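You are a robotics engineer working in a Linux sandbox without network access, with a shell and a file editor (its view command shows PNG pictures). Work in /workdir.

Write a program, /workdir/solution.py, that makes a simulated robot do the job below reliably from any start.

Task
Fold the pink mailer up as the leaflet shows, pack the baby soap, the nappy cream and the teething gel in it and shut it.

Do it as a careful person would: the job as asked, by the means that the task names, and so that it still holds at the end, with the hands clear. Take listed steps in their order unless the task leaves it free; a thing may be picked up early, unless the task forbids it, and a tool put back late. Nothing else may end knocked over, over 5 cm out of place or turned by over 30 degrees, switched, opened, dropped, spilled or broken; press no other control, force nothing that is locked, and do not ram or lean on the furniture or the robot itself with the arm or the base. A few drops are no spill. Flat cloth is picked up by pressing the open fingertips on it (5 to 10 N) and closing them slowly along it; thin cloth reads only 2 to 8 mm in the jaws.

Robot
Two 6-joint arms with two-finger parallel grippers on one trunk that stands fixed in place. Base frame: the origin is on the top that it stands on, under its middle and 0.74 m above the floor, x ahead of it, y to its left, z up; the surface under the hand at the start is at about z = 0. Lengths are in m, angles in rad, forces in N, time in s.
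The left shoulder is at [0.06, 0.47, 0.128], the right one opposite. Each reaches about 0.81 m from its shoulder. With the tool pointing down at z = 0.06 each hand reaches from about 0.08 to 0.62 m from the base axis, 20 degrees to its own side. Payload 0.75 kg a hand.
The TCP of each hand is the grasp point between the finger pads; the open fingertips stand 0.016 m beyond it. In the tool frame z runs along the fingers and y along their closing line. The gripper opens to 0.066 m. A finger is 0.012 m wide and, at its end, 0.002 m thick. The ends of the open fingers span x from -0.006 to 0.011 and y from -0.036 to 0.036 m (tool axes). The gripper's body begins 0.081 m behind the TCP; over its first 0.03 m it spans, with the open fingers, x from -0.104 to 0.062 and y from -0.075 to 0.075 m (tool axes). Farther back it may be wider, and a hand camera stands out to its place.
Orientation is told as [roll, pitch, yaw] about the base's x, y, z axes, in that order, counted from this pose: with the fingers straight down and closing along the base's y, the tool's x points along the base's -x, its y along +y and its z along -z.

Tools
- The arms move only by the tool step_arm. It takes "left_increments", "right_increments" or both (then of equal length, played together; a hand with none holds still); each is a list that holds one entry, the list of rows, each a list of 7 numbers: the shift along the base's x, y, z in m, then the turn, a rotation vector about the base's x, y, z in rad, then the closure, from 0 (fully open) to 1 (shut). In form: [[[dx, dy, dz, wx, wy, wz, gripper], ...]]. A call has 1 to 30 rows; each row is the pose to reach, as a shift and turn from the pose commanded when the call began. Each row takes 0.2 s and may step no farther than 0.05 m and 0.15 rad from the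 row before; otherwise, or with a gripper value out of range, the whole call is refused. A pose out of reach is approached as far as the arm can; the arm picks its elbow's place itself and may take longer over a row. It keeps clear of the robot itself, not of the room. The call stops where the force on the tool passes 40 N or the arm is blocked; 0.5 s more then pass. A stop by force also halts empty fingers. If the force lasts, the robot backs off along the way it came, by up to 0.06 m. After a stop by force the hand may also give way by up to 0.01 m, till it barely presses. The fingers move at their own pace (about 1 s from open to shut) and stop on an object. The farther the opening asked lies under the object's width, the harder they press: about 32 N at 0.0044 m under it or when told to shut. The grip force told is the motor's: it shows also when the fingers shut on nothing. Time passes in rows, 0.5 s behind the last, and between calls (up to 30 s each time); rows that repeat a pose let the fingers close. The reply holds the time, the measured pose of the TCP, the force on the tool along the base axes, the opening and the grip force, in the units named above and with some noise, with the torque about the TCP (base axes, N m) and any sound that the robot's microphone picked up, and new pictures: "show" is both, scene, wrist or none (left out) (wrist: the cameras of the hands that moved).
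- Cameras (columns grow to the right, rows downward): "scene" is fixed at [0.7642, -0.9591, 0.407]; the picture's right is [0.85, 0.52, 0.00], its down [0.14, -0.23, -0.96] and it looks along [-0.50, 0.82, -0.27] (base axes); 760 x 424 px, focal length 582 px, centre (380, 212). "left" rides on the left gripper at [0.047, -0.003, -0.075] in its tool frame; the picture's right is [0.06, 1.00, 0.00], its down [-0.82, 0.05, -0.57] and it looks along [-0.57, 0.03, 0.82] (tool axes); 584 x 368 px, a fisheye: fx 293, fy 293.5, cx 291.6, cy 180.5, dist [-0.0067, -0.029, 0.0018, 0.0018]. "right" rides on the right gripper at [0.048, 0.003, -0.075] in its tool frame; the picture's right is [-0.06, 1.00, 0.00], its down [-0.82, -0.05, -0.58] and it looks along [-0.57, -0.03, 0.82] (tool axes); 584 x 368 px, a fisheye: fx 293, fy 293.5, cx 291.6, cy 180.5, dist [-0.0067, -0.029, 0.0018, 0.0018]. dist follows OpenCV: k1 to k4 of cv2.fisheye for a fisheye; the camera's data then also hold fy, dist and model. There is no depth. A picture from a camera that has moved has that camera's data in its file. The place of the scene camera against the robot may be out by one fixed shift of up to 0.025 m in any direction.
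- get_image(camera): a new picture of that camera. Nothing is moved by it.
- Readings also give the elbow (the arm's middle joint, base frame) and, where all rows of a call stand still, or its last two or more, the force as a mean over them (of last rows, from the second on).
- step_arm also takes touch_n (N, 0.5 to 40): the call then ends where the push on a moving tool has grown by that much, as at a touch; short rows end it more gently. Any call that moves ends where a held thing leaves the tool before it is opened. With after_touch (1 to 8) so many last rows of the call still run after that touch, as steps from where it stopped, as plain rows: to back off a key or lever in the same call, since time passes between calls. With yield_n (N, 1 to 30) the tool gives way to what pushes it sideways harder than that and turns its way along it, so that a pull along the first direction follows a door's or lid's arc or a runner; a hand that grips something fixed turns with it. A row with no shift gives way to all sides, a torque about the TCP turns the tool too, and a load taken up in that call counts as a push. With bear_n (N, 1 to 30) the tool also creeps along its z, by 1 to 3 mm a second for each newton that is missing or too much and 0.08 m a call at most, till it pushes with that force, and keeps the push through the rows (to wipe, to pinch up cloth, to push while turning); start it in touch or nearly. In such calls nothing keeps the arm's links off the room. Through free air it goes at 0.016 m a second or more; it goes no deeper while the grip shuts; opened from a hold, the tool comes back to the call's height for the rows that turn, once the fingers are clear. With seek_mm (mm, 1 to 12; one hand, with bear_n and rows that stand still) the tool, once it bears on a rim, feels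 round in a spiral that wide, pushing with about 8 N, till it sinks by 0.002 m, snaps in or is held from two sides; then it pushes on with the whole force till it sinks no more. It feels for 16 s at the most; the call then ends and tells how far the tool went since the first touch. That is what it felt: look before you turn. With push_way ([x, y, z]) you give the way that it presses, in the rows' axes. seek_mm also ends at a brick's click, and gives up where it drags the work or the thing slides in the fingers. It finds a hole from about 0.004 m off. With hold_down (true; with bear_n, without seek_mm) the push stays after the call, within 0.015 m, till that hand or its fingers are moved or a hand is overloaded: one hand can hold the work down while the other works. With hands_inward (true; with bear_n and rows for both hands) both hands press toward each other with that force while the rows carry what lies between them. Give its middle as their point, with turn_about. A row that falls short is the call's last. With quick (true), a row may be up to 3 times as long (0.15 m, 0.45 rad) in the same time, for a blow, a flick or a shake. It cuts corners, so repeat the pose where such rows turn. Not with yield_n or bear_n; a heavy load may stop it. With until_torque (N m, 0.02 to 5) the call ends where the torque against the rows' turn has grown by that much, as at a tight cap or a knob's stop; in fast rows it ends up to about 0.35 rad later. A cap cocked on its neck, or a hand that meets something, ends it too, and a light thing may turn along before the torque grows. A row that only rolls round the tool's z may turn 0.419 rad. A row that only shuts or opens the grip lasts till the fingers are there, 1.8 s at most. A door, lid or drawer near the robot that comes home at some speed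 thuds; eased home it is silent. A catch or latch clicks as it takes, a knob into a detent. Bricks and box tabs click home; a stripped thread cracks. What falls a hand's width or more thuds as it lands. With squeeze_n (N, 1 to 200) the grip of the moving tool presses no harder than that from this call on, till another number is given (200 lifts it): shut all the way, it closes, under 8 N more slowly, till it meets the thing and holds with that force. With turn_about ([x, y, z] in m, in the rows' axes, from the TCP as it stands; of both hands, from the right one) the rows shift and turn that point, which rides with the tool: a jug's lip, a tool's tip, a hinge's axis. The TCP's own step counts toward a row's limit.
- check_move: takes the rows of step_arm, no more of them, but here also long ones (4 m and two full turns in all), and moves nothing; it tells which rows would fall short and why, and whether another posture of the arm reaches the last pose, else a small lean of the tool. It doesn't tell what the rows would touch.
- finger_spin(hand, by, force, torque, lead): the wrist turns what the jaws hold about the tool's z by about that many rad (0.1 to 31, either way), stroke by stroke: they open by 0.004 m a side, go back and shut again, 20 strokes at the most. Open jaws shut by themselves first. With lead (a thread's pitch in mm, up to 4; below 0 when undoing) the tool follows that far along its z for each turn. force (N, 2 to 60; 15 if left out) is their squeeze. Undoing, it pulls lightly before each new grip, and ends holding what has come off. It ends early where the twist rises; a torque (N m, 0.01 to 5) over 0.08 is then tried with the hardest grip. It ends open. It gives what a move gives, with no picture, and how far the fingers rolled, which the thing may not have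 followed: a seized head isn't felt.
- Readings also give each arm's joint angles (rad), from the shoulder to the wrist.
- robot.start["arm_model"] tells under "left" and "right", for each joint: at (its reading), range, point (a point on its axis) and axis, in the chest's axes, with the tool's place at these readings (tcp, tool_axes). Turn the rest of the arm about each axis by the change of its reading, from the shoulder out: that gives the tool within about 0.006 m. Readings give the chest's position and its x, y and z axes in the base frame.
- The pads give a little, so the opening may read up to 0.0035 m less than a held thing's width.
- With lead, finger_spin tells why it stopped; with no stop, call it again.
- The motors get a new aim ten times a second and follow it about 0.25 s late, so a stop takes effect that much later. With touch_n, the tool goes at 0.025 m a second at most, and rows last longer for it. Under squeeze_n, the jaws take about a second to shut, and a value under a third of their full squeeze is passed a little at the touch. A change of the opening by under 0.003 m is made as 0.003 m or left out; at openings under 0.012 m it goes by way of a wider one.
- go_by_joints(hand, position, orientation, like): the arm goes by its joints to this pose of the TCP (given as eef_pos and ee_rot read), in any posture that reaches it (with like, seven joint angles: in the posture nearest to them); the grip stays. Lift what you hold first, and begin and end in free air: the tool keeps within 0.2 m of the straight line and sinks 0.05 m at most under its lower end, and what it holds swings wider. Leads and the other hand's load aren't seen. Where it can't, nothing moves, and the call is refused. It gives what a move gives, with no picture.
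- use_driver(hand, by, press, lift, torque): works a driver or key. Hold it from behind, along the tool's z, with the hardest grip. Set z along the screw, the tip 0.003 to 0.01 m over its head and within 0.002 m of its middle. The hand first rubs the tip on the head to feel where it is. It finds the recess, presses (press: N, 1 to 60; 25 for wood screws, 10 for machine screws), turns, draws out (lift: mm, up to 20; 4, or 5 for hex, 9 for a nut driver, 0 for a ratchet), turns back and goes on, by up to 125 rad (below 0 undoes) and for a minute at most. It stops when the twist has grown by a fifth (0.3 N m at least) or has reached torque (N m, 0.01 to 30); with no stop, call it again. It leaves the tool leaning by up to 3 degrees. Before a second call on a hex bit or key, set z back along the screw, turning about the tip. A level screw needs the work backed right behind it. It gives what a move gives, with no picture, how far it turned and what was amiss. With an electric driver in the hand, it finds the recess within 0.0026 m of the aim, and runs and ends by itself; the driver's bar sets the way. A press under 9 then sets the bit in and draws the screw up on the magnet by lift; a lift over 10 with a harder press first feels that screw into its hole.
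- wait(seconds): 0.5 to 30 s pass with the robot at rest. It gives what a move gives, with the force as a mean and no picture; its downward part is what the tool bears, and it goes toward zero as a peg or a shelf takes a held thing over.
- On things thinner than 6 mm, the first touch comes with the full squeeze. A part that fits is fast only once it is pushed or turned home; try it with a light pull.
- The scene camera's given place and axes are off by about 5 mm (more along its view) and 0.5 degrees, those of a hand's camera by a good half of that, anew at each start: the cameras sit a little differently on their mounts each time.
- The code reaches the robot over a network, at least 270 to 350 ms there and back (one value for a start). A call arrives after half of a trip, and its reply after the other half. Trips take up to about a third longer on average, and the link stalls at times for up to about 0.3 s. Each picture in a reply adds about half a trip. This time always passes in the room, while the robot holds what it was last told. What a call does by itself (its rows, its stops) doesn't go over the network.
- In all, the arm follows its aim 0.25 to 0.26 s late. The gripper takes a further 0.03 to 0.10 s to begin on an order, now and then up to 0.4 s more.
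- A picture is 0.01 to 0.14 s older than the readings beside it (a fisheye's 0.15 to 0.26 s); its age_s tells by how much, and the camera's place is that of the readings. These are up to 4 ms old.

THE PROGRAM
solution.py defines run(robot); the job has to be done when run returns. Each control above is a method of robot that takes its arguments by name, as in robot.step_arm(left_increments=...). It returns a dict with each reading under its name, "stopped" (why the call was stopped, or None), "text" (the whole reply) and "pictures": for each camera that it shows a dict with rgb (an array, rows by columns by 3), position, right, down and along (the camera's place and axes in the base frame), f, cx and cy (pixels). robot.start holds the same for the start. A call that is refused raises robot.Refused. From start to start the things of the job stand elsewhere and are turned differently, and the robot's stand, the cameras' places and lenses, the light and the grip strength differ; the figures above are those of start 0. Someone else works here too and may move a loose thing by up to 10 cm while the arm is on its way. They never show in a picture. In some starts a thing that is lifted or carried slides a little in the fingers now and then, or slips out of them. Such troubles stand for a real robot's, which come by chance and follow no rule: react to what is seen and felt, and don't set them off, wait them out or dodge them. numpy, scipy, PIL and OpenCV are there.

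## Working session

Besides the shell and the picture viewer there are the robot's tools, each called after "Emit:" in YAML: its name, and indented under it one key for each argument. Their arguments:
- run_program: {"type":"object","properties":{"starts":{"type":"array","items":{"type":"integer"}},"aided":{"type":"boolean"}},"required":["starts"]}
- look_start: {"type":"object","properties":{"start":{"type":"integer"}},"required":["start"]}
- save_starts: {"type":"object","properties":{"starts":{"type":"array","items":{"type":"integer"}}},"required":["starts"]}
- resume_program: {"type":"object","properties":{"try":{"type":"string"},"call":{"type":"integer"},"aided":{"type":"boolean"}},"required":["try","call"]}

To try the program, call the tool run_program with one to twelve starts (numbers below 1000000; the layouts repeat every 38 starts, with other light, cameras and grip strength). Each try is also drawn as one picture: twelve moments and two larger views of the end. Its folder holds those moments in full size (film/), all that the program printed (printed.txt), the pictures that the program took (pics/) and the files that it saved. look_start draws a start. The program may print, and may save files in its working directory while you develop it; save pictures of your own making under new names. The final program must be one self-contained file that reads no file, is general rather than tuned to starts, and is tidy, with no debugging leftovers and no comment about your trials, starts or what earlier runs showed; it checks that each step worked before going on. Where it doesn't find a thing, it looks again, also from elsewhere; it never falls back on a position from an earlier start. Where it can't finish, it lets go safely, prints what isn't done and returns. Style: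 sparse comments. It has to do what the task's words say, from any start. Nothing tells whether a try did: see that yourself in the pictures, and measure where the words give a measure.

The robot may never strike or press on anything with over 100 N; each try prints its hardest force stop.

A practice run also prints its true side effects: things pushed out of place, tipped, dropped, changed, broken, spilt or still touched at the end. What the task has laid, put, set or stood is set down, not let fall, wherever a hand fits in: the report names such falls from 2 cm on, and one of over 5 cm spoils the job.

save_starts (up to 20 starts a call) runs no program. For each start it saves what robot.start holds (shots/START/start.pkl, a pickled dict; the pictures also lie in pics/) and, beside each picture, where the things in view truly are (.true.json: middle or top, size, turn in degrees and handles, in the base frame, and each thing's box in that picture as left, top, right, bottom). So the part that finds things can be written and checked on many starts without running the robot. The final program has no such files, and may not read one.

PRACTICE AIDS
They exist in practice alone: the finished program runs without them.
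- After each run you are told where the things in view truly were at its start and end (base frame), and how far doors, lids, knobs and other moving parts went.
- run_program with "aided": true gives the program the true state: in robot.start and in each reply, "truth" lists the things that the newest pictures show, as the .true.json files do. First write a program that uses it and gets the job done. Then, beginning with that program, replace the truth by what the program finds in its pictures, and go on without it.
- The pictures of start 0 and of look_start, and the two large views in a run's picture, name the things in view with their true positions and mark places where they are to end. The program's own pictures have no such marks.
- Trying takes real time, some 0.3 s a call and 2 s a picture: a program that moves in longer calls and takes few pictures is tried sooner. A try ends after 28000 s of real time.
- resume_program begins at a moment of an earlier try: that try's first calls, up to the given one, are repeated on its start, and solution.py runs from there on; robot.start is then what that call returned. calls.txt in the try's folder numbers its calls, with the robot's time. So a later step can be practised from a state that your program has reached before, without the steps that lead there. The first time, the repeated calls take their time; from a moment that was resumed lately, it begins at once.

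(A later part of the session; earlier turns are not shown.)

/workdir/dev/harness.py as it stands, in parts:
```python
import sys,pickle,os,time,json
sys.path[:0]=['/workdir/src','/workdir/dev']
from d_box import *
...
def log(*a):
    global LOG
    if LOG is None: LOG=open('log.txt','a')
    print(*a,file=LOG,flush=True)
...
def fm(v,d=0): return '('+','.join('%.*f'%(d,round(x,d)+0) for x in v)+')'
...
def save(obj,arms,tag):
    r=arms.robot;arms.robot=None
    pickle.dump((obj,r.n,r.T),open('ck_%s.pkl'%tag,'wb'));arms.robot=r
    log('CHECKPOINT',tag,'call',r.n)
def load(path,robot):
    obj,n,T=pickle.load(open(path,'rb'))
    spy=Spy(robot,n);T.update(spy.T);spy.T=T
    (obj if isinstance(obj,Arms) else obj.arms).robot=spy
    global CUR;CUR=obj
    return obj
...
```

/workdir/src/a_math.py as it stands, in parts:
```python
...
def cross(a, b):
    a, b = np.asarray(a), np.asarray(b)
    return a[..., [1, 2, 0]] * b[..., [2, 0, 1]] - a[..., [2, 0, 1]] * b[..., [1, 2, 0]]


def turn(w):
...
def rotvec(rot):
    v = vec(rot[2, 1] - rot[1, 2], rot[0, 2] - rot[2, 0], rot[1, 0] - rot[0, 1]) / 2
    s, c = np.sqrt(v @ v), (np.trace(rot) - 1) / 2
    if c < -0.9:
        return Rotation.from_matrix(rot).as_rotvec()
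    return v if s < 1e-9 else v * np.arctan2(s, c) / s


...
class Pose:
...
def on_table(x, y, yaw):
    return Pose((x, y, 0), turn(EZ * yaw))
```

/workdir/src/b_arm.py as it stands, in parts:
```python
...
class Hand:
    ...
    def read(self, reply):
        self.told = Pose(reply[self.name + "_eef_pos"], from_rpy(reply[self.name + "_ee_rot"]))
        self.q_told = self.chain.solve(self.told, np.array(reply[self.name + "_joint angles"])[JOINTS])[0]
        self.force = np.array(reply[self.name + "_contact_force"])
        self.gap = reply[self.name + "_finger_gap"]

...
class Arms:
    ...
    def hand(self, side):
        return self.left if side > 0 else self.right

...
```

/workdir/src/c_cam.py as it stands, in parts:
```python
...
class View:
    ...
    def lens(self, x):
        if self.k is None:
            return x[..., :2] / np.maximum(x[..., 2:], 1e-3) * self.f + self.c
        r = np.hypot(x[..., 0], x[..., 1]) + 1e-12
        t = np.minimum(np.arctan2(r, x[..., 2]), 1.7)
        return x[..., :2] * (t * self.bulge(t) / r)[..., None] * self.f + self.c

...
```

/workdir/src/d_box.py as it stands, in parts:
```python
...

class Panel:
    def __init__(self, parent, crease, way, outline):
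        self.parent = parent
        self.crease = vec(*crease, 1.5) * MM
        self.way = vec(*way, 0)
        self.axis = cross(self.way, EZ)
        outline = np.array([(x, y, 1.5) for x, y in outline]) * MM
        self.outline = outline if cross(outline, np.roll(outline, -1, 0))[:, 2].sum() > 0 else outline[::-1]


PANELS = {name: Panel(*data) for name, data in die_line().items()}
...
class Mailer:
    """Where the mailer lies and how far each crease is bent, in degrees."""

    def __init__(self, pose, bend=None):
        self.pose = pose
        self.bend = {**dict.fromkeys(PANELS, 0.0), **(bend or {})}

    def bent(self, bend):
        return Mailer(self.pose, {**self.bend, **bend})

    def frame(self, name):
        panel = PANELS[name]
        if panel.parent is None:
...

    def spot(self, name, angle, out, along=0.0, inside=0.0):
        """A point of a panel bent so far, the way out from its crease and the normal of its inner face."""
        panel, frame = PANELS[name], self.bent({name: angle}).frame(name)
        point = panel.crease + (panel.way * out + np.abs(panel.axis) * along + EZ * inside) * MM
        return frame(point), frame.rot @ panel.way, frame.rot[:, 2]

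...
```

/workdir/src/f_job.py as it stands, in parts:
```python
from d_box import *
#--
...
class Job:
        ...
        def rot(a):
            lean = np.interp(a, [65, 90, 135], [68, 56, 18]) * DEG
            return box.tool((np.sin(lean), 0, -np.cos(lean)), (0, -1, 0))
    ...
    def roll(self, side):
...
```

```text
truly, at the start (base frame, m): pink mailer middle [0.184, -0.082, 0.002], turned 90.0 degrees; baby soap middle [0.18, 0.253, 0.014], turned 85.0 degrees; pink mailer inside top [0.18, -0.082, 0.003], turned 90.0 degrees; nappy cream middle [0.098, 0.26, 0.014], turned 85.0 degrees; teething gel middle [0.018, 0.267, 0.013], turned 85.0 degrees; pink mailer left inner wall middle [0.185, -0.278, 0.002], turned to 0.0 degrees (shut 90.0, open 0.0); pink mailer left front ear middle [0.27, -0.201, 0.002], turned to -0.0 degrees (shut 90.0, open 0.0); pink mailer left wall top middle [0.185, -0.245, 0.002], turned to 0.0 degrees (shut 90.0, open 0.0); gift tray middle [0.098, 0.26, 0.006], turned 85.0 degrees; pink mailer left outer wall middle [0.184, -0.211, 0.002], turned to -0.0 degrees (shut 90.0, open 0.0); pink mailer right inner wall middle [0.182, 0.114, 0.002], turned to 0.0 degrees (shut 90.0, open 0.0); pink mailer left back ear middle [0.099, -0.202, 0.002], turned to 0.0 degrees (shut 90.0, open 0.0)
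truly, at the end (base frame, m): pink mailer middle [0.184, -0.082, 0.002], turned 90.0 degrees; baby soap middle [0.18, 0.253, 0.014], turned 85.0 degrees; pink mailer inside top [0.18, -0.082, 0.003], turned 90.0 degrees; nappy cream middle [0.098, 0.26, 0.014], turned 85.0 degrees; teething gel middle [0.018, 0.267, 0.013], turned 85.0 degrees; pink mailer left wall top middle [0.185, -0.245, 0.002], turned to 0.0 degrees (shut 90.0, open 0.0); pink mailer left outer wall middle [0.184, -0.211, 0.002], turned to -0.0 degrees (shut 90.0, open 0.0); pink mailer left inner wall middle [0.185, -0.278, 0.002], turned to 0.0 degrees (shut 90.0, open 0.0); pink mailer left front ear middle [0.27, -0.201, 0.002], turned to -0.0 degrees (shut 90.0, open 0.0); pink mailer left back ear middle [0.099, -0.202, 0.002], turned to 0.0 degrees (shut 90.0, open 0.0); gift tray middle [0.098, 0.26, 0.006], turned 85.0 degrees; pink mailer front wall middle [0.27, -0.081, 0.002], turned to 0.0 degrees (shut 90.0, open 0.0); pink mailer right inner wall middle [0.182, 0.114, 0.002], turned to 0.0 degrees (shut 90.0, open 0.0); pink mailer right wall top middle [0.183, 0.081, 0.002], turned to 0.0 degrees (shut 90.0, open 0.0); pink mailer back wall middle [0.096, -0.082, 0.002], turned to -0.0 degrees (shut 90.0, open 0.0); pink mailer right outer wall middle [0.183, 0.047, 0.002], turned to -0.0 degrees (shut 90.0, open 0.0)
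truly, parts that move: pink mailer left inner wall turns from 90 (shut) to 0 (open) degrees: 0 at the start, 0 to 0 on the way, 0 at the end; pink mailer left front ear turns from 90 (shut) to 0 (open) degrees: -0 at the start, -0 to -0 on the way, -0 at the end; pink mailer left wall top turns from 90 (shut) to 0 (open) degrees: 0 at the start, 0 to 0 on the way, 0 at the end; pink mailer left outer wall turns from 90 (shut) to 0 (open) degrees: -0 at the start, -0 to -0 on the way, -0 at the end; pink mailer right inner wall turns from 90 (shut) to 0 (open) degrees: 0 at the start, 0 to 0 on the way, 0 at the end; pink mailer left back ear turns from 90 (shut) to 0 (open) degrees: 0 at the start, 0 to 0 on the way, 0 at the end; pink mailer right wall top turns from 90 (shut) to 0 (open) degrees: 0 at the start, 0 to 0 on the way, 0 at the end; pink mailer right front ear turns from 90 (shut) to 0 (open) degrees: -0 at the start, -0 to -0 on the way, -0 at the end

start 21: the program ran to its end; ended at 61 s after 25 calls; force stops 0; side effects: none; picture: runs/050_start21/film.png
truly, at the start (base frame, m): pink mailer middle [0.224, -0.079, 0.002], turned 127.0 degrees; baby soap middle [0.214, 0.284, 0.014], turned 109.0 degrees; pink mailer inside top [0.221, -0.082, 0.003], turned 127.0 degrees; nappy cream middle [0.136, 0.257, 0.014], turned 109.0 degrees; teething gel middle [0.061, 0.231, 0.013], turned 109.0 degrees; pink mailer front wall middle [0.294, -0.027, 0.002], turned to 0.0 degrees (shut 90.0, open 0.0); pink mailer right front ear middle [0.221, 0.068, 0.002], turned to -0.0 degrees (shut 90.0, open 0.0); pink mailer right outer wall middle [0.147, 0.024, 0.002], turned to -0.0 degrees (shut 90.0, open 0.0); pink mailer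 left front ear middle [0.365, -0.124, 0.002], turned to -0.0 degrees (shut 90.0, open 0.0); pink mailer right wall top middle [0.127, 0.051, 0.002], turned to 0.0 degrees (shut 90.0, open 0.0); pink mailer right inner wall middle [0.107, 0.078, 0.002], turned to 0.0 degrees (shut 90.0, open 0.0); pink mailer left outer wall middle [0.302, -0.183, 0.002], turned to -0.0 degrees (shut 90.0, open 0.0); pink mailer back wall middle [0.155, -0.132, 0.002], turned to -0.0 degrees (shut 90.0, open 0.0); pink mailer right back ear middle [0.084, -0.035, 0.002], turned to 0.0 degrees (shut 90.0, open 0.0); pink mailer left wall top middle [0.322, -0.21, 0.002], turned to 0.0 degrees (shut 90.0, open 0.0); pink mailer left back ear middle [0.228, -0.227, 0.002], turned to 0.0 degrees (shut 90.0, open 0.0)
truly, at the end (base frame, m): pink mailer middle [0.224, -0.079, 0.002], turned 127.0 degrees; baby soap middle [0.214, 0.284, 0.014], turned 109.0 degrees; pink mailer inside top [0.221, -0.082, 0.003], turned 127.0 degrees; nappy cream middle [0.136, 0.257, 0.014], turned 109.0 degrees; teething gel middle [0.061, 0.231, 0.013], turned 109.0 degrees; pink mailer left back ear middle [0.228, -0.227, 0.002], turned to 0.0 degrees (shut 90.0, open 0.0); pink mailer left lid wing middle [0.152, -0.271, 0.002], turned to 0.0 degrees (shut 90.0, open 0.0); pink mailer left outer wall middle [0.302, -0.183, 0.002], turned to -0.0 degrees (shut 90.0, open 0.0); pink mailer left wall top middle [0.322, -0.21, 0.002], turned to 0.0 degrees (shut 90.0, open 0.0); pink mailer left inner wall middle [0.342, -0.236, 0.002], turned to 0.0 degrees (shut 90.0, open 0.0); pink mailer back wall middle [0.155, -0.132, 0.002], turned to -0.0 degrees (shut 90.0, open 0.0); gift tray middle [0.136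, 0.257, 0.006], turned 109.0 degrees; pink mailer lid middle [0.086, -0.183, 0.002], turned to -0.0 degrees (shut 90.0, open 0.0); pink mailer left front ear middle [0.365, -0.124, 0.002], turned to -0.0 degrees (shut 90.0, open 0.0); pink mailer right inner wall middle [0.107, 0.078, 0.002], turned to 0.0 degrees (shut 90.0, open 0.0); pink mailer right wall top middle [0.127, 0.051, 0.002], turned to 0.0 degrees (shut 90.0, open 0.0)
truly, parts that move: pink mailer front wall turns from 90 (shut) to 0 (open) degrees: 0 at the start, 0 to 0 on the way, 0 at the end; pink mailer right front ear turns from 90 (shut) to 0 (open) degrees: -0 at the start, -0 to -0 on the way, -0 at the end; pink mailer right outer wall turns from 90 (shut) to 0 (open) degrees: -0 at the start, -0 to -0 on the way, -0 at the end; pink mailer left front ear turns from 90 (shut) to 0 (open) degrees: -0 at the start, -0 to -0 on the way, -0 at the end; pink mailer right wall top turns from 90 (shut) to 0 (open) degrees: 0 at the start, 0 to 0 on the way, 0 at the end; pink mailer right inner wall turns from 90 (shut) to 0 (open) degrees: 0 at the start, 0 to 0 on the way, 0 at the end; pink mailer left outer wall turns from 90 (shut) to 0 (open) degrees: -0 at the start, -0 to -0 on the way, -0 at the end; pink mailer back wall turns from 90 (shut) to 0 (open) degrees: -0 at the start, -0 to -0 on the way, -0 at the end

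start 22: the program ran to its end; ended at 61 s after 25 calls; force stops 0; side effects: none; picture: runs/050_start22/film.png
truly, at the start (base frame, m): pink mailer middle [0.186, -0.054, 0.002], turned 81.0 degrees; baby soap middle [0.165, 0.264, 0.014], turned 88.0 degrees; pink mailer inside top [0.182, -0.054, 0.003], turned 81.0 degrees; nappy cream middle [0.083, 0.267, 0.014], turned 88.0 degrees; teething gel middle [0.003, 0.271, 0.013], turned 88.0 degrees; pink mailer left front ear middle [0.252, -0.186, 0.002], turned to -0.0 degrees (shut 90.0, open 0.0); pink mailer left inner wall middle [0.155, -0.248, 0.002], turned to 0.0 degrees (shut 90.0, open 0.0); pink mailer right inner wall middle [0.217, 0.139, 0.002], turned to 0.0 degrees (shut 90.0, open 0.0); pink mailer left wall top middle [0.161, -0.215, 0.002], turned to 0.0 degrees (shut 90.0, open 0.0); gift tray middle [0.083, 0.267, 0.006], turned 88.0 degrees; pink mailer right wall top middle [0.212, 0.107, 0.002], turned to 0.0 degrees (shut 90.0, open 0.0); pink mailer left outer wall middle [0.166, -0.182, 0.002], turned to -0.0 degrees (shut 90.0, open 0.0); pink mailer right front ear middle [0.29, 0.051, 0.002], turned to -0.0 degrees (shut 90.0, open 0.0); pink mailer right outer wall middle [0.207, 0.073, 0.002], turned to -0.0 degrees (shut 90.0, open 0.0)
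truly, at the end (base frame, m): pink mailer middle [0.186, -0.054, 0.002], turned 81.0 degrees; baby soap middle [0.165, 0.264, 0.014], turned 88.0 degrees; pink mailer inside top [0.182, -0.054, 0.003], turned 81.0 degrees; nappy cream middle [0.083, 0.267, 0.014], turned 88.0 degrees; teething gel middle [0.003, 0.271, 0.013], turned 88.0 degrees; pink mailer left front ear middle [0.252, -0.186, 0.002], turned to -0.0 degrees (shut 90.0, open 0.0); pink mailer left wall top middle [0.161, -0.215, 0.002], turned to 0.0 degrees (shut 90.0, open 0.0); pink mailer left inner wall middle [0.155, -0.248, 0.002], turned to 0.0 degrees (shut 90.0, open 0.0); pink mailer left outer wall middle [0.166, -0.182, 0.002], turned to -0.0 degrees (shut 90.0, open 0.0); gift tray middle [0.083, 0.267, 0.006], turned 88.0 degrees; pink mailer right inner wall middle [0.217, 0.139, 0.002], turned to 0.0 degrees (shut 90.0, open 0.0); pink mailer left back ear middle [0.083, -0.159, 0.002], turned to 0.0 degrees (shut 90.0, open 0.0); pink mailer front wall middle [0.272, -0.068, 0.002], turned to 0.0 degrees (shut 90.0, open 0.0); pink mailer right back ear middle [0.121, 0.078, 0.002], turned to 0.0 degrees (shut 90.0, open 0.0); pink mailer right wall top middle [0.212, 0.107, 0.002], turned to 0.0 degrees (shut 90.0, open 0.0); pink mailer right lid wing middle [0.033, 0.081, 0.002], turned to 0.0 degrees (shut 90.0, open 0.0)
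truly, parts that move: pink mailer left front ear turns from 90 (shut) to 0 (open) degrees: -0 at the start, -0 to -0 on the way, -0 at the end; pink mailer left inner wall turns from 90 (shut) to 0 (open) degrees: 0 at the start, 0 to 0 on the way, 0 at the end; pink mailer right inner wall turns from 90 (shut) to 0 (open) degrees: 0 at the start, 0 to 0 on the way, 0 at the end; pink mailer left wall top turns from 90 (shut) to 0 (open) degrees: 0 at the start, 0 to 0 on the way, 0 at the end; pink mailer right wall top turns from 90 (shut) to 0 (open) degrees: 0 at the start, 0 to 0 on the way, 0 at the end; pink mailer left outer wall turns from 90 (shut) to 0 (open) degrees: -0 at the start, -0 to -0 on the way, -0 at the end; pink mailer right front ear turns from 90 (shut) to 0 (open) degrees: -0 at the start, -0 to -0 on the way, -0 at the end; pink mailer right outer wall turns from 90 (shut) to 0 (open) degrees: -0 at the start, -0 to -0 on the way, -0 at the end

start 29: the program ran to its end; ended at 61 s after 25 calls; force stops 0; side effects: none; picture: runs/050_start29/film.png
truly, at the start (base frame, m): pink mailer middle [0.204, -0.08, 0.002], turned 58.0 degrees; baby soap middle [0.191, 0.268, 0.014], turned 75.0 degrees; pink mailer inside top [0.2, -0.078, 0.003], turned 58.0 degrees; nappy cream middle [0.112, 0.289, 0.014], turned 75.0 degrees; teething gel middle [0.034, 0.309, 0.013], turned 75.0 degrees; pink mailer left front ear middle [0.212, -0.227, 0.002], turned to -0.0 degrees (shut 90.0, open 0.0); gift tray middle [0.112, 0.289, 0.006], turned 75.0 degrees; pink mailer right inner wall middle [0.309, 0.086, 0.002], turned to 0.0 degrees (shut 90.0, open 0.0); pink mailer front wall middle [0.277, -0.127, 0.002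], turned to 0.0 degrees (shut 90.0, open 0.0); pink mailer left inner wall middle [0.099, -0.246, 0.002], turned to 0.0 degrees (shut 90.0, open 0.0); pink mailer left wall top middle [0.116, -0.218, 0.002], turned to 0.0 degrees (shut 90.0, open 0.0); pink mailer right wall top middle [0.291, 0.057, 0.002], turned to 0.0 degrees (shut 90.0, open 0.0); pink mailer left outer wall middle [0.135, -0.189, 0.002], turned to -0.0 degrees (shut 90.0, open 0.0)
truly, at the end (base frame, m): pink mailer middle [0.204, -0.08, 0.002], turned 58.0 degrees; baby soap middle [0.191, 0.268, 0.014], turned 75.0 degrees; pink mailer inside top [0.2, -0.078, 0.003], turned 58.0 degrees; nappy cream middle [0.112, 0.289, 0.014], turned 75.0 degrees; teething gel middle [0.034, 0.309, 0.013], turned 75.0 degrees; pink mailer left front ear middle [0.212, -0.227, 0.002], turned to -0.0 degrees (shut 90.0, open 0.0); pink mailer left outer wall middle [0.135, -0.189, 0.002], turned to -0.0 degrees (shut 90.0, open 0.0); pink mailer left wall top middle [0.116, -0.218, 0.002], turned to 0.0 degrees (shut 90.0, open 0.0); pink mailer front wall middle [0.277, -0.127, 0.002], turned to 0.0 degrees (shut 90.0, open 0.0); pink mailer left inner wall middle [0.099, -0.246, 0.002], turned to 0.0 degrees (shut 90.0, open 0.0); gift tray middle [0.112, 0.289, 0.006], turned 75.0 degrees; pink mailer right lid wing middle [0.116, 0.105, 0.002], turned to 0.0 degrees (shut 90.0, open 0.0); pink mailer left back ear middle [0.067, -0.135, 0.002], turned to 0.0 degrees (shut 90.0, open 0.0); pink mailer right back ear middle [0.196, 0.067, 0.002], turned to 0.0 degrees (shut 90.0, open 0.0); pink mailer back wall middle [0.13, -0.033, 0.002], turned to -0.0 degrees (shut 90.0, open 0.0); pink mailer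 right front ear middle [0.34, -0.025, 0.002], turned to -0.0 degrees (shut 90.0, open 0.0)
truly, parts that move: pink mailer left front ear turns from 90 (shut) to 0 (open) degrees: -0 at the start, -0 to -0 on the way, -0 at the end; pink mailer right inner wall turns from 90 (shut) to 0 (open) degrees: 0 at the start, 0 to 0 on the way, 0 at the end; pink mailer front wall turns from 90 (shut) to 0 (open) degrees: 0 at the start, 0 to 0 on the way, 0 at the end; pink mailer left inner wall turns from 90 (shut) to 0 (open) degrees: 0 at the start, 0 to 0 on the way, 0 at the end; pink mailer left wall top turns from 90 (shut) to 0 (open) degrees: 0 at the start, 0 to 0 on the way, 0 at the end; pink mailer right wall top turns from 90 (shut) to 0 (open) degrees: 0 at the start, 0 to 0 on the way, 0 at the end; pink mailer left outer wall turns from 90 (shut) to 0 (open) degrees: -0 at the start, -0 to -0 on the way, -0 at the end; pink mailer right back ear turns from 90 (shut) to 0 (open) degrees: 0 at the start, 0 to 0 on the way, 0 at the end

start 35: the program ran to its end; ended at 61 s after 25 calls; force stops 0; side effects: none; picture: runs/050_start35/film.png
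truly, at the start (base frame, m): pink mailer middle [0.186, -0.054, 0.002], turned 102.0 degrees; baby soap middle [0.166, 0.283, 0.014], turned 95.0 degrees; pink mailer inside top [0.182, -0.055, 0.003], turned 102.0 degrees; nappy cream middle [0.084, 0.276, 0.014], turned 95.0 degrees; teething gel middle [0.004, 0.27, 0.013], turned 95.0 degrees; pink mailer front wall middle [0.27, -0.035, 0.002], turned to 0.0 degrees (shut 90.0, open 0.0); pink mailer right front ear middle [0.243, 0.082, 0.002], turned to -0.0 degrees (shut 90.0, open 0.0); pink mailer right outer wall middle [0.158, 0.072, 0.002], turned to -0.0 degrees (shut 90.0, open 0.0); pink mailer right wall top middle [0.15, 0.105, 0.002], turned to 0.0 degrees (shut 90.0, open 0.0); pink mailer left front ear middle [0.295, -0.152, 0.002], turned to -0.0 degrees (shut 90.0, open 0.0); pink mailer right inner wall middle [0.143, 0.138, 0.002], turned to 0.0 degrees (shut 90.0, open 0.0); pink mailer back wall middle [0.101, -0.073, 0.002], turned to -0.0 degrees (shut 90.0, open 0.0); pink mailer left outer wall middle [0.214, -0.18, 0.002], turned to -0.0 degrees (shut 90.0, open 0.0); pink mailer right back ear middle [0.076, 0.045, 0.002], turned to 0.0 degrees (shut 90.0, open 0.0); pink mailer left wall top middle [0.221, -0.213, 0.002], turned to 0.0 degrees (shut 90.0, open 0.0); pink mailer left back ear middle [0.128, -0.189, 0.002], turned to 0.0 degrees (shut 90.0, open 0.0)
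truly, at the end (base frame, m): pink mailer middle [0.186, -0.054, 0.002], turned 102.0 degrees; baby soap middle [0.166, 0.283, 0.014], turned 95.0 degrees; pink mailer inside top [0.182, -0.055, 0.003], turned 102.0 degrees; nappy cream middle [0.084, 0.276, 0.014], turned 95.0 degrees; teething gel middle [0.004, 0.27, 0.013], turned 95.0 degrees; pink mailer left inner wall middle [0.228, -0.245, 0.002], turned to 0.0 degrees (shut 90.0, open 0.0); pink mailer left wall top middle [0.221, -0.213, 0.002], turned to 0.0 degrees (shut 90.0, open 0.0); pink mailer left outer wall middle [0.214, -0.18, 0.002], turned to -0.0 degrees (shut 90.0, open 0.0); pink mailer left back ear middle [0.128, -0.189, 0.002], turned to 0.0 degrees (shut 90.0, open 0.0); pink mailer left front ear middle [0.295, -0.152, 0.002], turned to -0.0 degrees (shut 90.0, open 0.0); pink mailer right inner wall middle [0.143, 0.138, 0.002], turned to 0.0 degrees (shut 90.0, open 0.0); gift tray middle [0.084, 0.276, 0.006], turned 95.0 degrees; pink mailer right wall top middle [0.15, 0.105, 0.002], turned to 0.0 degrees (shut 90.0, open 0.0); pink mailer left lid wing middle [0.04, -0.198, 0.002], turned to 0.0 degrees (shut 90.0, open 0.0); pink mailer right outer wall middle [0.158, 0.072, 0.002], turned to -0.0 degrees (shut 90.0, open 0.0); pink mailer back wall middle [0.101, -0.073, 0.002], turned to -0.0 degrees (shut 90.0, open 0.0)
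truly, parts that move: pink mailer front wall turns from 90 (shut) to 0 (open) degrees: 0 at the start, 0 to 0 on the way, 0 at the end; pink mailer right front ear turns from 90 (shut) to 0 (open) degrees: -0 at the start, -0 to -0 on the way, -0 at the end; pink mailer right outer wall turns from 90 (shut) to 0 (open) degrees: -0 at the start, -0 to -0 on the way, -0 at the end; pink mailer right wall top turns from 90 (shut) to 0 (open) degrees: 0 at the start, 0 to 0 on the way, 0 at the end; pink mailer left front ear turns from 90 (shut) to 0 (open) degrees: -0 at the start, -0 to -0 on the way, -0 at the end; pink mailer right inner wall turns from 90 (shut) to 0 (open) degrees: 0 at the start, 0 to 0 on the way, 0 at the end; pink mailer back wall turns from 90 (shut) to 0 (open) degrees: -0 at the start, -0 to -0 on the way, -0 at the end; pink mailer left outer wall turns from 90 (shut) to 0 (open) degrees: -0 at the start, -0 to -0 on the way, -0 at the end

start 37: the program ran to its end; ended at 61 s after 25 calls; force stops 0; side effects: none; picture: runs/050_start37/film.png
truly, at the start (base frame, m): pink mailer middle [0.217, -0.076, 0.002], turned 87.0 degrees; baby soap middle [0.166, 0.29, 0.014], turned 93.0 degrees; pink mailer inside top [0.213, -0.075, 0.003], turned 87.0 degrees; nappy cream middle [0.084, 0.285, 0.014], turned 93.0 degrees; teething gel middle [0.004, 0.28, 0.013], turned 93.0 degrees; pink mailer left inner wall middle [0.209, -0.271, 0.002], turned to 0.0 degrees (shut 90.0, open 0.0); pink mailer left front ear middle [0.298, -0.199, 0.002], turned to -0.0 degrees (shut 90.0, open 0.0); pink mailer left wall top middle [0.21, -0.238, 0.002], turned to 0.0 degrees (shut 90.0, open 0.0); pink mailer left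 outer wall middle [0.212, -0.204, 0.002], turned to -0.0 degrees (shut 90.0, open 0.0); pink mailer left back ear middle [0.126, -0.191, 0.002], turned to 0.0 degrees (shut 90.0, open 0.0); gift tray middle [0.084, 0.285, 0.006], turned 93.0 degrees; pink mailer front wall middle [0.304, -0.079, 0.002], turned to 0.0 degrees (shut 90.0, open 0.0)
truly, at the end (base frame, m): pink mailer middle [0.217, -0.076, 0.002], turned 87.0 degrees; baby soap middle [0.166, 0.29, 0.014], turned 93.0 degrees; pink mailer inside top [0.213, -0.075, 0.003], turned 87.0 degrees; nappy cream middle [0.084, 0.285, 0.014], turned 93.0 degrees; teething gel middle [0.004, 0.28, 0.013], turned 93.0 degrees; pink mailer left wall top middle [0.21, -0.238, 0.002], turned to 0.0 degrees (shut 90.0, open 0.0); pink mailer left inner wall middle [0.209, -0.271, 0.002], turned to 0.0 degrees (shut 90.0, open 0.0); pink mailer left outer wall middle [0.212, -0.204, 0.002], turned to -0.0 degrees (shut 90.0, open 0.0); pink mailer left front ear middle [0.298, -0.199, 0.002], turned to -0.0 degrees (shut 90.0, open 0.0); pink mailer left back ear middle [0.126, -0.191, 0.002], turned to 0.0 degrees (shut 90.0, open 0.0); gift tray middle [0.084, 0.285, 0.006], turned 93.0 degrees; pink mailer front wall middle [0.304, -0.079, 0.002], turned to 0.0 degrees (shut 90.0, open 0.0); pink mailer right inner wall middle [0.226, 0.12, 0.002], turned to 0.0 degrees (shut 90.0, open 0.0); pink mailer back wall middle [0.13, -0.072, 0.002], turned to -0.0 degrees (shut 90.0, open 0.0); pink mailer right wall top middle [0.225, 0.087, 0.002], turned to 0.0 degrees (shut 90.0, open 0.0); pink mailer right back ear middle [0.137, 0.048, 0.002], turned to 0.0 degrees (shut 90.0, open 0.0)
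truly, parts that move: pink mailer left inner wall turns from 90 (shut) to 0 (open) degrees: 0 at the start, 0 to 0 on the way, 0 at the end; pink mailer left front ear turns from 90 (shut) to 0 (open) degrees: -0 at the start, -0 to -0 on the way, -0 at the end; pink mailer left wall top turns from 90 (shut) to 0 (open) degrees: 0 at the start, 0 to 0 on the way, 0 at the end; pink mailer left outer wall turns from 90 (shut) to 0 (open) degrees: -0 at the start, -0 to -0 on the way, -0 at the end; pink mailer left back ear turns from 90 (shut) to 0 (open) degrees: 0 at the start, 0 to 0 on the way, 0 at the end; pink mailer front wall turns from 90 (shut) to 0 (open) degrees: 0 at the start, 0 to 0 on the way, 0 at the end; pink mailer right inner wall turns from 90 (shut) to 0 (open) degrees: 0 at the start, 0 to 0 on the way, 0 at the end; pink mailer right wall top turns from 90 (shut) to 0 (open) degrees: 0 at the start, 0 to 0 on the way, 0 at the end
```

```bash
cd /workdir && python3 - <<'E'
import sys,glob;sys.path[:0]=['src','dev']
from harness import *
V,T,B=pickle.load(open('runs/050_start13/survey.pkl','rb'))
ims=[cv2.resize(v.rgb,None,fx=.6,fy=.6,interpolation=cv2.INTER_AREA) for v in V]+[None]
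ims[-1]=ims[0]*0
Image.fromarray(np.vstack([np.hstack(ims[i:i+4]) for i in (0,4,8)])).save('/tmp/a.png')
for f in sorted(glob.glob('runs/050*/survey.pkl')):
    V,T,B=pickle.load(open(f,'rb'));s=f[9:16]
    for v in V[:2]:
        g=cv2.GaussianBlur(v.rgb.astype(np.float32),(0,0),0.7)+4;Lg=np.log(g);a=Lg[...,0]-Lg[...,1];b=Lg[...,2]-Lg[...,1];val=g.mean(-1)
        m=(a>0.12)&(b>-0.08)&(val>90)&(a+b>0.2);w=(a>0.15)&(b<-0.2)&(val>70)
        fing=np.zeros_like(m);fing[230:330,20:120]=1
        s+=' | '+' '.join(fm([np.median(x[k]) for x in (a*100,b*100,val)]) for k in (m,w,fing))
    print(s)
E
```

```text
start0/ | (24,12,192) (28,-28,105) (9,-1,19) | (25,9,182) (28,-31,108) (3,0,32)
start1/ | (23,3,224) (30,-32,152) (5,-8,104) | (21,7,216) (27,-31,137) (2,-2,55)
start10 | (25,5,187) (30,-37,112) (9,-8,32) | (25,4,209) (28,-33,139) (6,-6,31)
start13 | (19,11,200) (23,-29,110) (0,0,28) | (22,8,200) (25,-31,114) (-2,-2,37)
start15 | (25,7,176) (27,-32,109) (8,-9,17) | (25,7,182) (27,-31,113) (1,-1,26)
start21 | (21,7,230) (29,-32,144) (7,-5,49) | (23,7,216) (29,-32,128) (6,-1,33)
start22 | (23,4,185) (26,-35,112) (-3,-5,81) | (24,4,184) (25,-32,118) (1,-5,46)
start29 | (23,9,177) (27,-32,100) (6,-3,20) | (27,9,177) (30,-31,107) (7,1,24)
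start3/ | (20,9,179) (23,-31,107) (-7,1,61) | (21,9,210) (23,-28,137) (-2,2,39)
start35 | (24,1,215) (26,-36,141) (4,-13,45) | (27,0,208) (30,-38,137) (8,-11,31)
start37 | (25,2,212) (28,-37,135) (6,-12,70) | (24,1,173) (28,-40,105) (2,-11,32)
start7/ | (23,10,192) (26,-27,124) (1,1,64) | (21,11,222) (24,-28,142) (-2,5,41)
```

View /tmp/a.png

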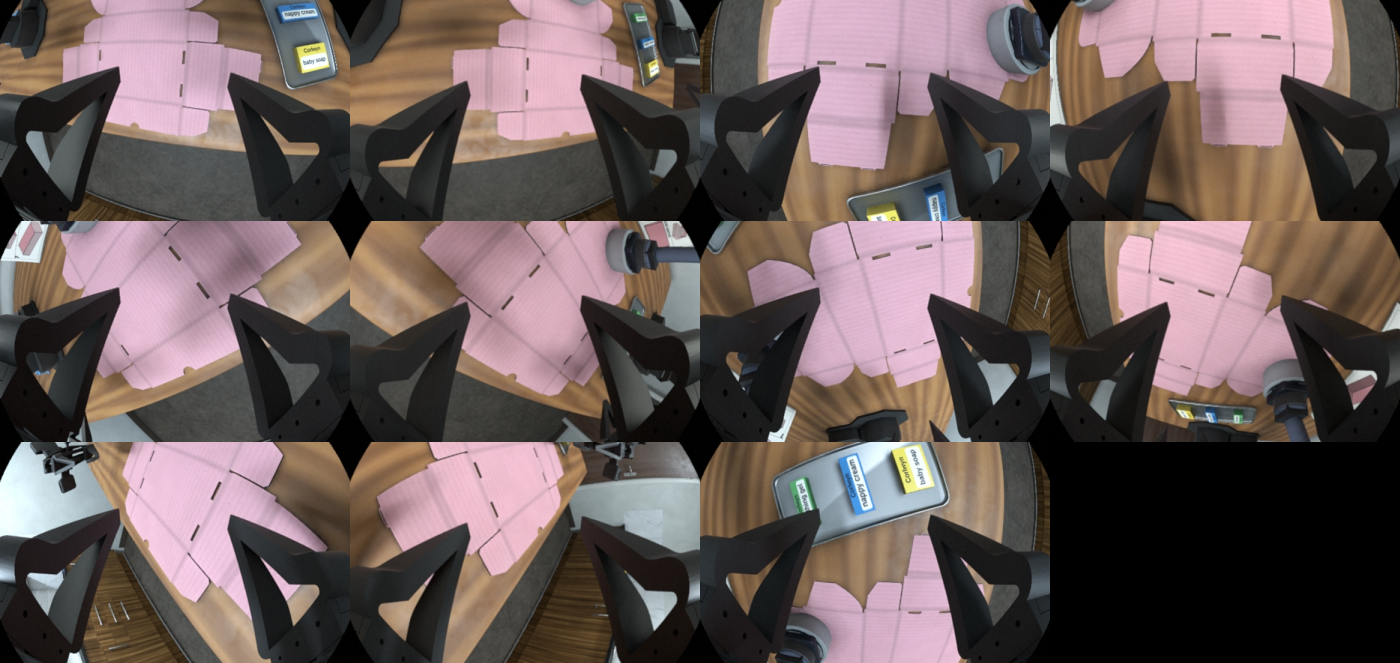

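```bash
cd /workdir && python3 - <<'E'
import re
s=open('src/d_box.py').read()
s=s.replace('''class Panel:
    def __init__(self, parent, crease, way, outline):''','''def dense(corners, step=4 * MM):
    return np.vstack([a + np.outer(np.linspace(0, 1, int(np.linalg.norm(b - a) / step) + 1, endpoint=False), b - a)
                      for a, b in zip(corners, np.roll(corners, -1, 0))])


class Panel:
    def __init__(self, parent, crease, way, outline):''')
s=s.replace('''        outline = np.array([(x, y, 1.5) for x, y in outline]) * MM
        self.outline = outline if cross(outline, np.roll(outline, -1, 0))[:, 2].sum() > 0 else outline[::-1]
''','''        self.outline = dense(np.array([(x, y, 1.5) for x, y in outline]) * MM)
''')
s=s.replace('''    def spot(self, name''','''    def faces(self, eye):
        for name, panel in PANELS.items():
            frame = self.frame(name)
            yield frame(panel.outline + np.copysign(1.5 * MM, frame.inv()(eye)[2]) * EZ)

    def placed(self, pose):
        return Mailer(pose, self.bend)

    def spot(self, name''')
s=s.replace('''in degrees."""

    def __init__(self, pose, bend=None):''','''in degrees."""
    colour = "pink"

    def __init__(self, pose, bend=None):''')
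s+='''

class Packet:
    """A carton; its pose is that of the middle of its foot, with x along it."""

    def __init__(self, name, colour, size, pose=None):
        self.name, self.colour, self.size, self.pose = name, colour, np.array(size), pose or Pose()
        square = np.array([(1, 1, 1), (1, 1, -1), (1, -1, -1), (1, -1, 1)])
        self.sides = [dense((np.roll(square, k, 1) * s + EZ) * self.size / 2, 2.5 * MM) for k in range(3) for s in (1, -1)]

    def faces(self, eye):
        return map(self.pose, self.sides)

    def placed(self, pose):
        return Packet(self.name, self.colour, self.size, pose)


GOODS = (Packet("teething gel", "green", (0.075, 0.026, 0.018)),
         Packet("nappy cream", "blue", (0.085, 0.028, 0.020)),
         Packet("baby soap", "yellow", (0.066, 0.044, 0.020)))
'''
open('src/d_box.py','w').write(s)
E
cat > src/e_see.py <<'E'
from d_box import *
#--
def grown(mask, size):
    return cv2.dilate(mask.astype(np.uint8), np.ones((size, size), np.uint8)) > 0


def opened(mask, size):
    return grown(~grown(~mask, size), size)


def sample(image, uv, outside=0.0):
    return map_coordinates(image.astype(np.float32), [uv[..., 1], uv[..., 0]], order=1, cval=outside)


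def nudged(thing, x, y, yaw):
    return thing.placed(Pose(thing.pose.p + (x, y, 0), turn(EZ * yaw) @ thing.pose.rot))


class Picture(View):
    """A view sorted by colours; what is dark may be an arm that hides something."""

    def __init__(self, data, hand=None):
        super().__init__(data, hand)
        self.sort()

    def sort(self):
        rgb = cv2.GaussianBlur(self.rgb.astype(np.float32), (0, 0), 1.0) + 4
        red, blue = np.log(rgb[..., 0] / rgb[..., 1]), np.log(rgb[..., 2] / rgb[..., 1])
        card = (red > 0.12) & (blue > -0.08) & (red + blue > 0.18) & (rgb[..., 0] > 110)
        if getattr(self.hand, "balance", None) is None and card.sum() > 2000:
            self.hand.balance = vec(222, 176, 189) / np.median(rgb[card], 0)
        r, g, b = np.moveaxis(rgb * (1 if self.hand.balance is None else self.hand.balance), 2, 0)
        red, blue, magenta = np.log(r / g), np.log(b / g), r + b - 2 * g
        pink = opened((red > 0.12) & (blue > -0.07) & (red + blue > 0.17) & (r > 75), 3)
        self.masks = {"pink": grown(pink, 3) & (magenta > 0.5 * cv2.dilate(magenta, np.ones((7, 7)))),
                      "yellow": (blue < -0.3) & (red < 0.14) & (red > -0.1) & (g > 70),
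                      "blue": (red < -0.25) & (blue > 0.12) & (b > 60),
                      "green": (red < -0.2) & (blue < -0.1) & (g > 50)}
        self.dark = opened(np.maximum(r, np.maximum(g, b)) < 70, 7)

    def cover(self, loops, shrink=1):
        mask = np.zeros(self.dark[::shrink, ::shrink].shape, np.uint8)
        for loop in loops:
            cv2.fillPoly(mask, [np.round(loop * 8 / shrink).astype(np.int32)], 1, shift=3)
        return mask > 0

    def loops(self, thing, camera=None):
        camera = camera or self.pose
        faces = list(thing.faces(camera.p))
        return np.split(self.lens(camera.inv()(np.vstack(faces))), np.cumsum([len(f) for f in faces])[:-1])

    def overlap(self, thing):
        """How many pixels of the thing's outline have its colour, and how many plainly have not."""
        cover, mask = self.cover(self.loops(thing), 2), self.masks[thing.colour][::2, ::2]
        return vec((cover & mask).sum(), (cover & ~mask & ~self.dark[::2, ::2]).sum())

    def edges(self, loops, colour, span):
        """For the points of an outline: which lie free, their normals, and how far along these the edge is seen."""
        uv = np.vstack(loops)
        normals = []
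        for loop in loops:
            along = np.roll(loop, -1, 0) - np.roll(loop, 1, 0)
            normal = along[:, ::-1] * (1, -1)
            normals.append(normal * np.sign((normal * loop).sum()) / (np.hypot(*along.T)[:, None] + 1e-9))
        normals = np.vstack(normals)
        cover, hidden = self.cover(loops), grown(self.dark, 7)
        free = np.flatnonzero(sample(cover, uv + 2.5 * normals) + sample(cover, uv + 5 * normals) + sample(hidden, uv, 1) < 0.1)
        uv, normals = uv[free], normals[free]
        offsets = np.arange(-span, span + 1.0)
        line = uv[:, None] + normals[:, None] * offsets[:, None]
        soft = cv2.GaussianBlur(self.masks[colour].astype(np.float32), (0, 0), 1.5)
        level = sample(soft, line) - 0.5
        slope = level[:, :-1] - level[:, 1:]
        steepest = sample(np.hypot(*np.gradient(soft)), line)[:, 1:]
        found = (level[:, :-1] > 0) & (level[:, 1:] <= 0) & (slope > 0.85 * steepest) & (sample(hidden, line, 1)[:, 1:] == 0)
        gaps = np.where(found, offsets[:-1] + level[:, :-1] / np.maximum(slope, 1e-3), np.inf)
        return free, normals, gaps[np.arange(len(gaps)), np.abs(gaps).argmin(1)]


def fit(pictures, model, x, spans, slack=1.0):
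    """Moves an outline onto the edges seen. model(x, picture) gives the thing and the camera, x counts in
    standard deviations. Returns x, its deviations, and for each picture the matched and the free points."""
    n = len(x)
    x = np.r_[x, np.zeros(6 * len(pictures))]

    def loops(x, k):
        thing, camera = model(x[:n], pictures[k])
        play = x[n + 6 * k:n + 6 * k + 6] * slack
        return pictures[k].loops(thing, Pose(camera.p + 0.5 * MM * play[:3], turn(0.002 * play[3:]) @ camera.rot))
    for span in spans:
        rows, gaps, counts = [], [], []
        for k, picture in enumerate(pictures):
            outline = loops(x, k)
            free, normals, gap = picture.edges(outline, model(x[:n], picture)[0].colour, span)
            near = np.isfinite(gap)
            row = np.zeros((near.sum(), len(x)))
            for j in [*range(n), *range(n + 6 * k, n + 6 * k + 6)]:
                moved = np.vstack(loops(x + 1e-3 * np.eye(len(x))[j], k)) - np.vstack(outline)
                row[:, j] = 1e3 * (moved[free] * normals).sum(1)[near]
            rows.append(row)
            gaps.append(gap[near])
            counts.append(((np.abs(gap) < 2.5).sum(), len(gap)))
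        rows, gaps, step = np.vstack(rows), np.concatenate(gaps), np.zeros(len(x))
        for scale in np.array([1, 0.5, 0.25, 0.25, 0.25]) * span:
            weighted = rows.T * 0.2 / (1 + ((gaps - rows @ step) / scale) ** 2) / max(1, span / 4) ** 2
            spread = np.linalg.inv(weighted @ rows + np.eye(len(x)))
            step = spread @ (weighted @ gaps - x)
        x = x + step
    return x[:n], np.sqrt(np.diag(spread))[:n], np.array(counts)


def likeness(pictures, thing):
    return sum(picture.overlap(thing) @ (1, -1) for picture in pictures)


def search(pictures, guesses, step):
    """The best of the guesses, each slid and turned on the table for as long as it fits better."""
    found = []
    for thing in sorted(guesses, key=lambda thing: -likeness(pictures, thing))[:3]:
        best = likeness(pictures, thing)
        for size in (1, 0.5, 0.25, 0.12):
            for _ in range(12):
                before = best
                for move in np.vstack([np.eye(3), -np.eye(3)]) * (step, step, 0.2) * size:
                    score = likeness(pictures, nudged(thing, *move))
                    if score > best:
                        best, thing = score, nudged(thing, *move)
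                if best == before:
                    break
        found.append((best, thing))
    return max(found, key=lambda pair: pair[0])[1]


def calibrate(pictures, box):
    """Finds the errors of the joints' readings and of the cameras' mounts from views of the flat mailer."""
    spread = vec(0.03, 0.015, 0.015, 0.06, 0.04, 0.06, 0.002, 0.002, 0.002, 0.004, 0.004, 0.004)

    def errors(x, hand):
        return np.split((x[3:15] if hand.side > 0 else x[15:]) * spread, 2)

    def model(x, picture):
        return nudged(box, *x[:3] * (0.03, 0.03, 0.2)), picture.placed(*errors(x, picture.hand))
    x = fit(pictures[:2], model, np.zeros(27), (30, 30, 20, 12, 6))[0]
    x, _, counts = fit(pictures, model, x, (30, 20, 12, 6, 4, 4))
    for picture in pictures:
        picture.hand.offsets, picture.hand.mount = errors(x, picture.hand)
    return model(x, pictures[0])[0], counts
E
sed -i 's/^from d_box import \*/from e_see import */' src/f_job.py
cat > dev/t_cal.py <<'E'
import sys,glob;sys.path[:0]=['/workdir/src','/workdir/dev']
from harness import *
def one(f):
    V,T,B=pickle.load(open(f,'rb'));t=time.time()
    for v in V: v.__class__=Picture;v.sort()
    G=[Mailer(on_table(x,y,a)) for x in (0.14,0.2,0.26) for y in np.arange(-0.2,0.11,0.06) for a in np.arange(-1,1.1,0.4)]
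    b=search(V[:2],G,0.02);t1=time.time()-t
    e=lambda b:fm(np.r_[(b.pose.p-B.p)[:2]*1000,rotvec(b.pose.rot@B.rot.T)[2]/DEG],1)
    b2,c=calibrate(V[:10],b)
    for v in V: v.pose=v.placed(v.hand.offsets,v.hand.mount)
    pickle.dump((V,T,B,b2),open(f.replace('survey','cal'),'wb'))
    print(f[9:16],e(b),e(b2),fm(100*c[:,0]/c[:,1]),fm(V[0].hand.offsets*1000),fm(V[1].hand.offsets*1000),'%.0f %.0f'%(t1,time.time()-t),flush=True)
from multiprocessing import Pool
Pool(2).map(one,sorted(glob.glob('runs/050*/survey.pkl')))
E
OMP_NUM_THREADS=1 python3 dev/t_cal.py
```

```text
start0/ (-8.6,1.2,-1.4) (6.1,-2.1,-0.1) (94,94,89,92,93,81,96,86,89,92) (14,10,-7,-25,-42,48) (5,8,-5,-27,-16,-18) 1 3
start10 (4.7,-0.3,-1.4) (-1.3,-1.0,0.2) (94,96,91,89,90,96,96,92,93,44) (-22,4,2,43,16,-7) (-7,5,9,20,-12,47) 1 3
start13 (1.6,-6.6,2.9) (-2.0,0.8,-0.4) (95,95,92,92,94,89,98,94,94,89) (2,7,3,-10,4,-38) (-35,8,-2,65,36,-78) 1 3
start1/ (1.0,-9.3,1.6) (-6.0,1.8,0.7) (81,92,77,89,93,80,96,92,92,48) (-9,13,-2,4,46,-49) (18,-5,2,17,-13,26) 1 3
start22 (8.8,-13.4,1.7) (-0.8,0.8,-0.3) (92,96,87,89,95,93,98,96,92,88) (-5,-7,6,42,-12,36) (-31,-5,8,85,11,37) 1 3
start15 (-6.2,-13.4,2.6) (2.3,1.9,-0.2) (93,97,91,94,96,83,97,94,90,97) (24,13,-6,-62,-26,-16) (3,1,-9,25,-23,31) 1 3
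start29 (6.4,0.0,-2.1) (-3.3,-0.1,0.0) (96,95,88,91,94,82,94,96,96,96) (-33,-13,7,82,26,-15) (6,2,-6,17,1,33) 1 3
start21 (3.5,-5.8,3.3) (0.3,1.4,0.9) (92,83,95,97,96,86,96,95,93,85) (0,4,-7,7,7,84) (-20,0,3,59,-9,72) 1 3
start3/ (4.7,3.0,1.0) (-6.2,-1.9,0.4) (96,96,91,91,95,94,99,94,93,86) (4,4,-4,15,17,-19) (4,10,0,-16,19,-43) 1 3
start37 (5.0,-16.7,4.0) (-2.2,5.1,0.1) (95,99,90,91,95,86,96,95,92,89) (13,7,3,-56,21,-13) (-15,-6,-3,79,-3,48) 1 3
start35 (-7.9,-1.1,-1.0) (3.3,0.1,0.6) (96,94,71,90,97,81,97,92,90,91) (8,10,-12,-15,-2,32) (15,9,-1,-27,-37,16) 1 3
start7/ (-6.3,-5.4,-1.0) (4.2,2.0,0.4) (98,96,72,83,92,77,96,90,92,89) (-9,9,-4,0,10,-9) (22,9,-10,-26,-36,-4) 1 3
```

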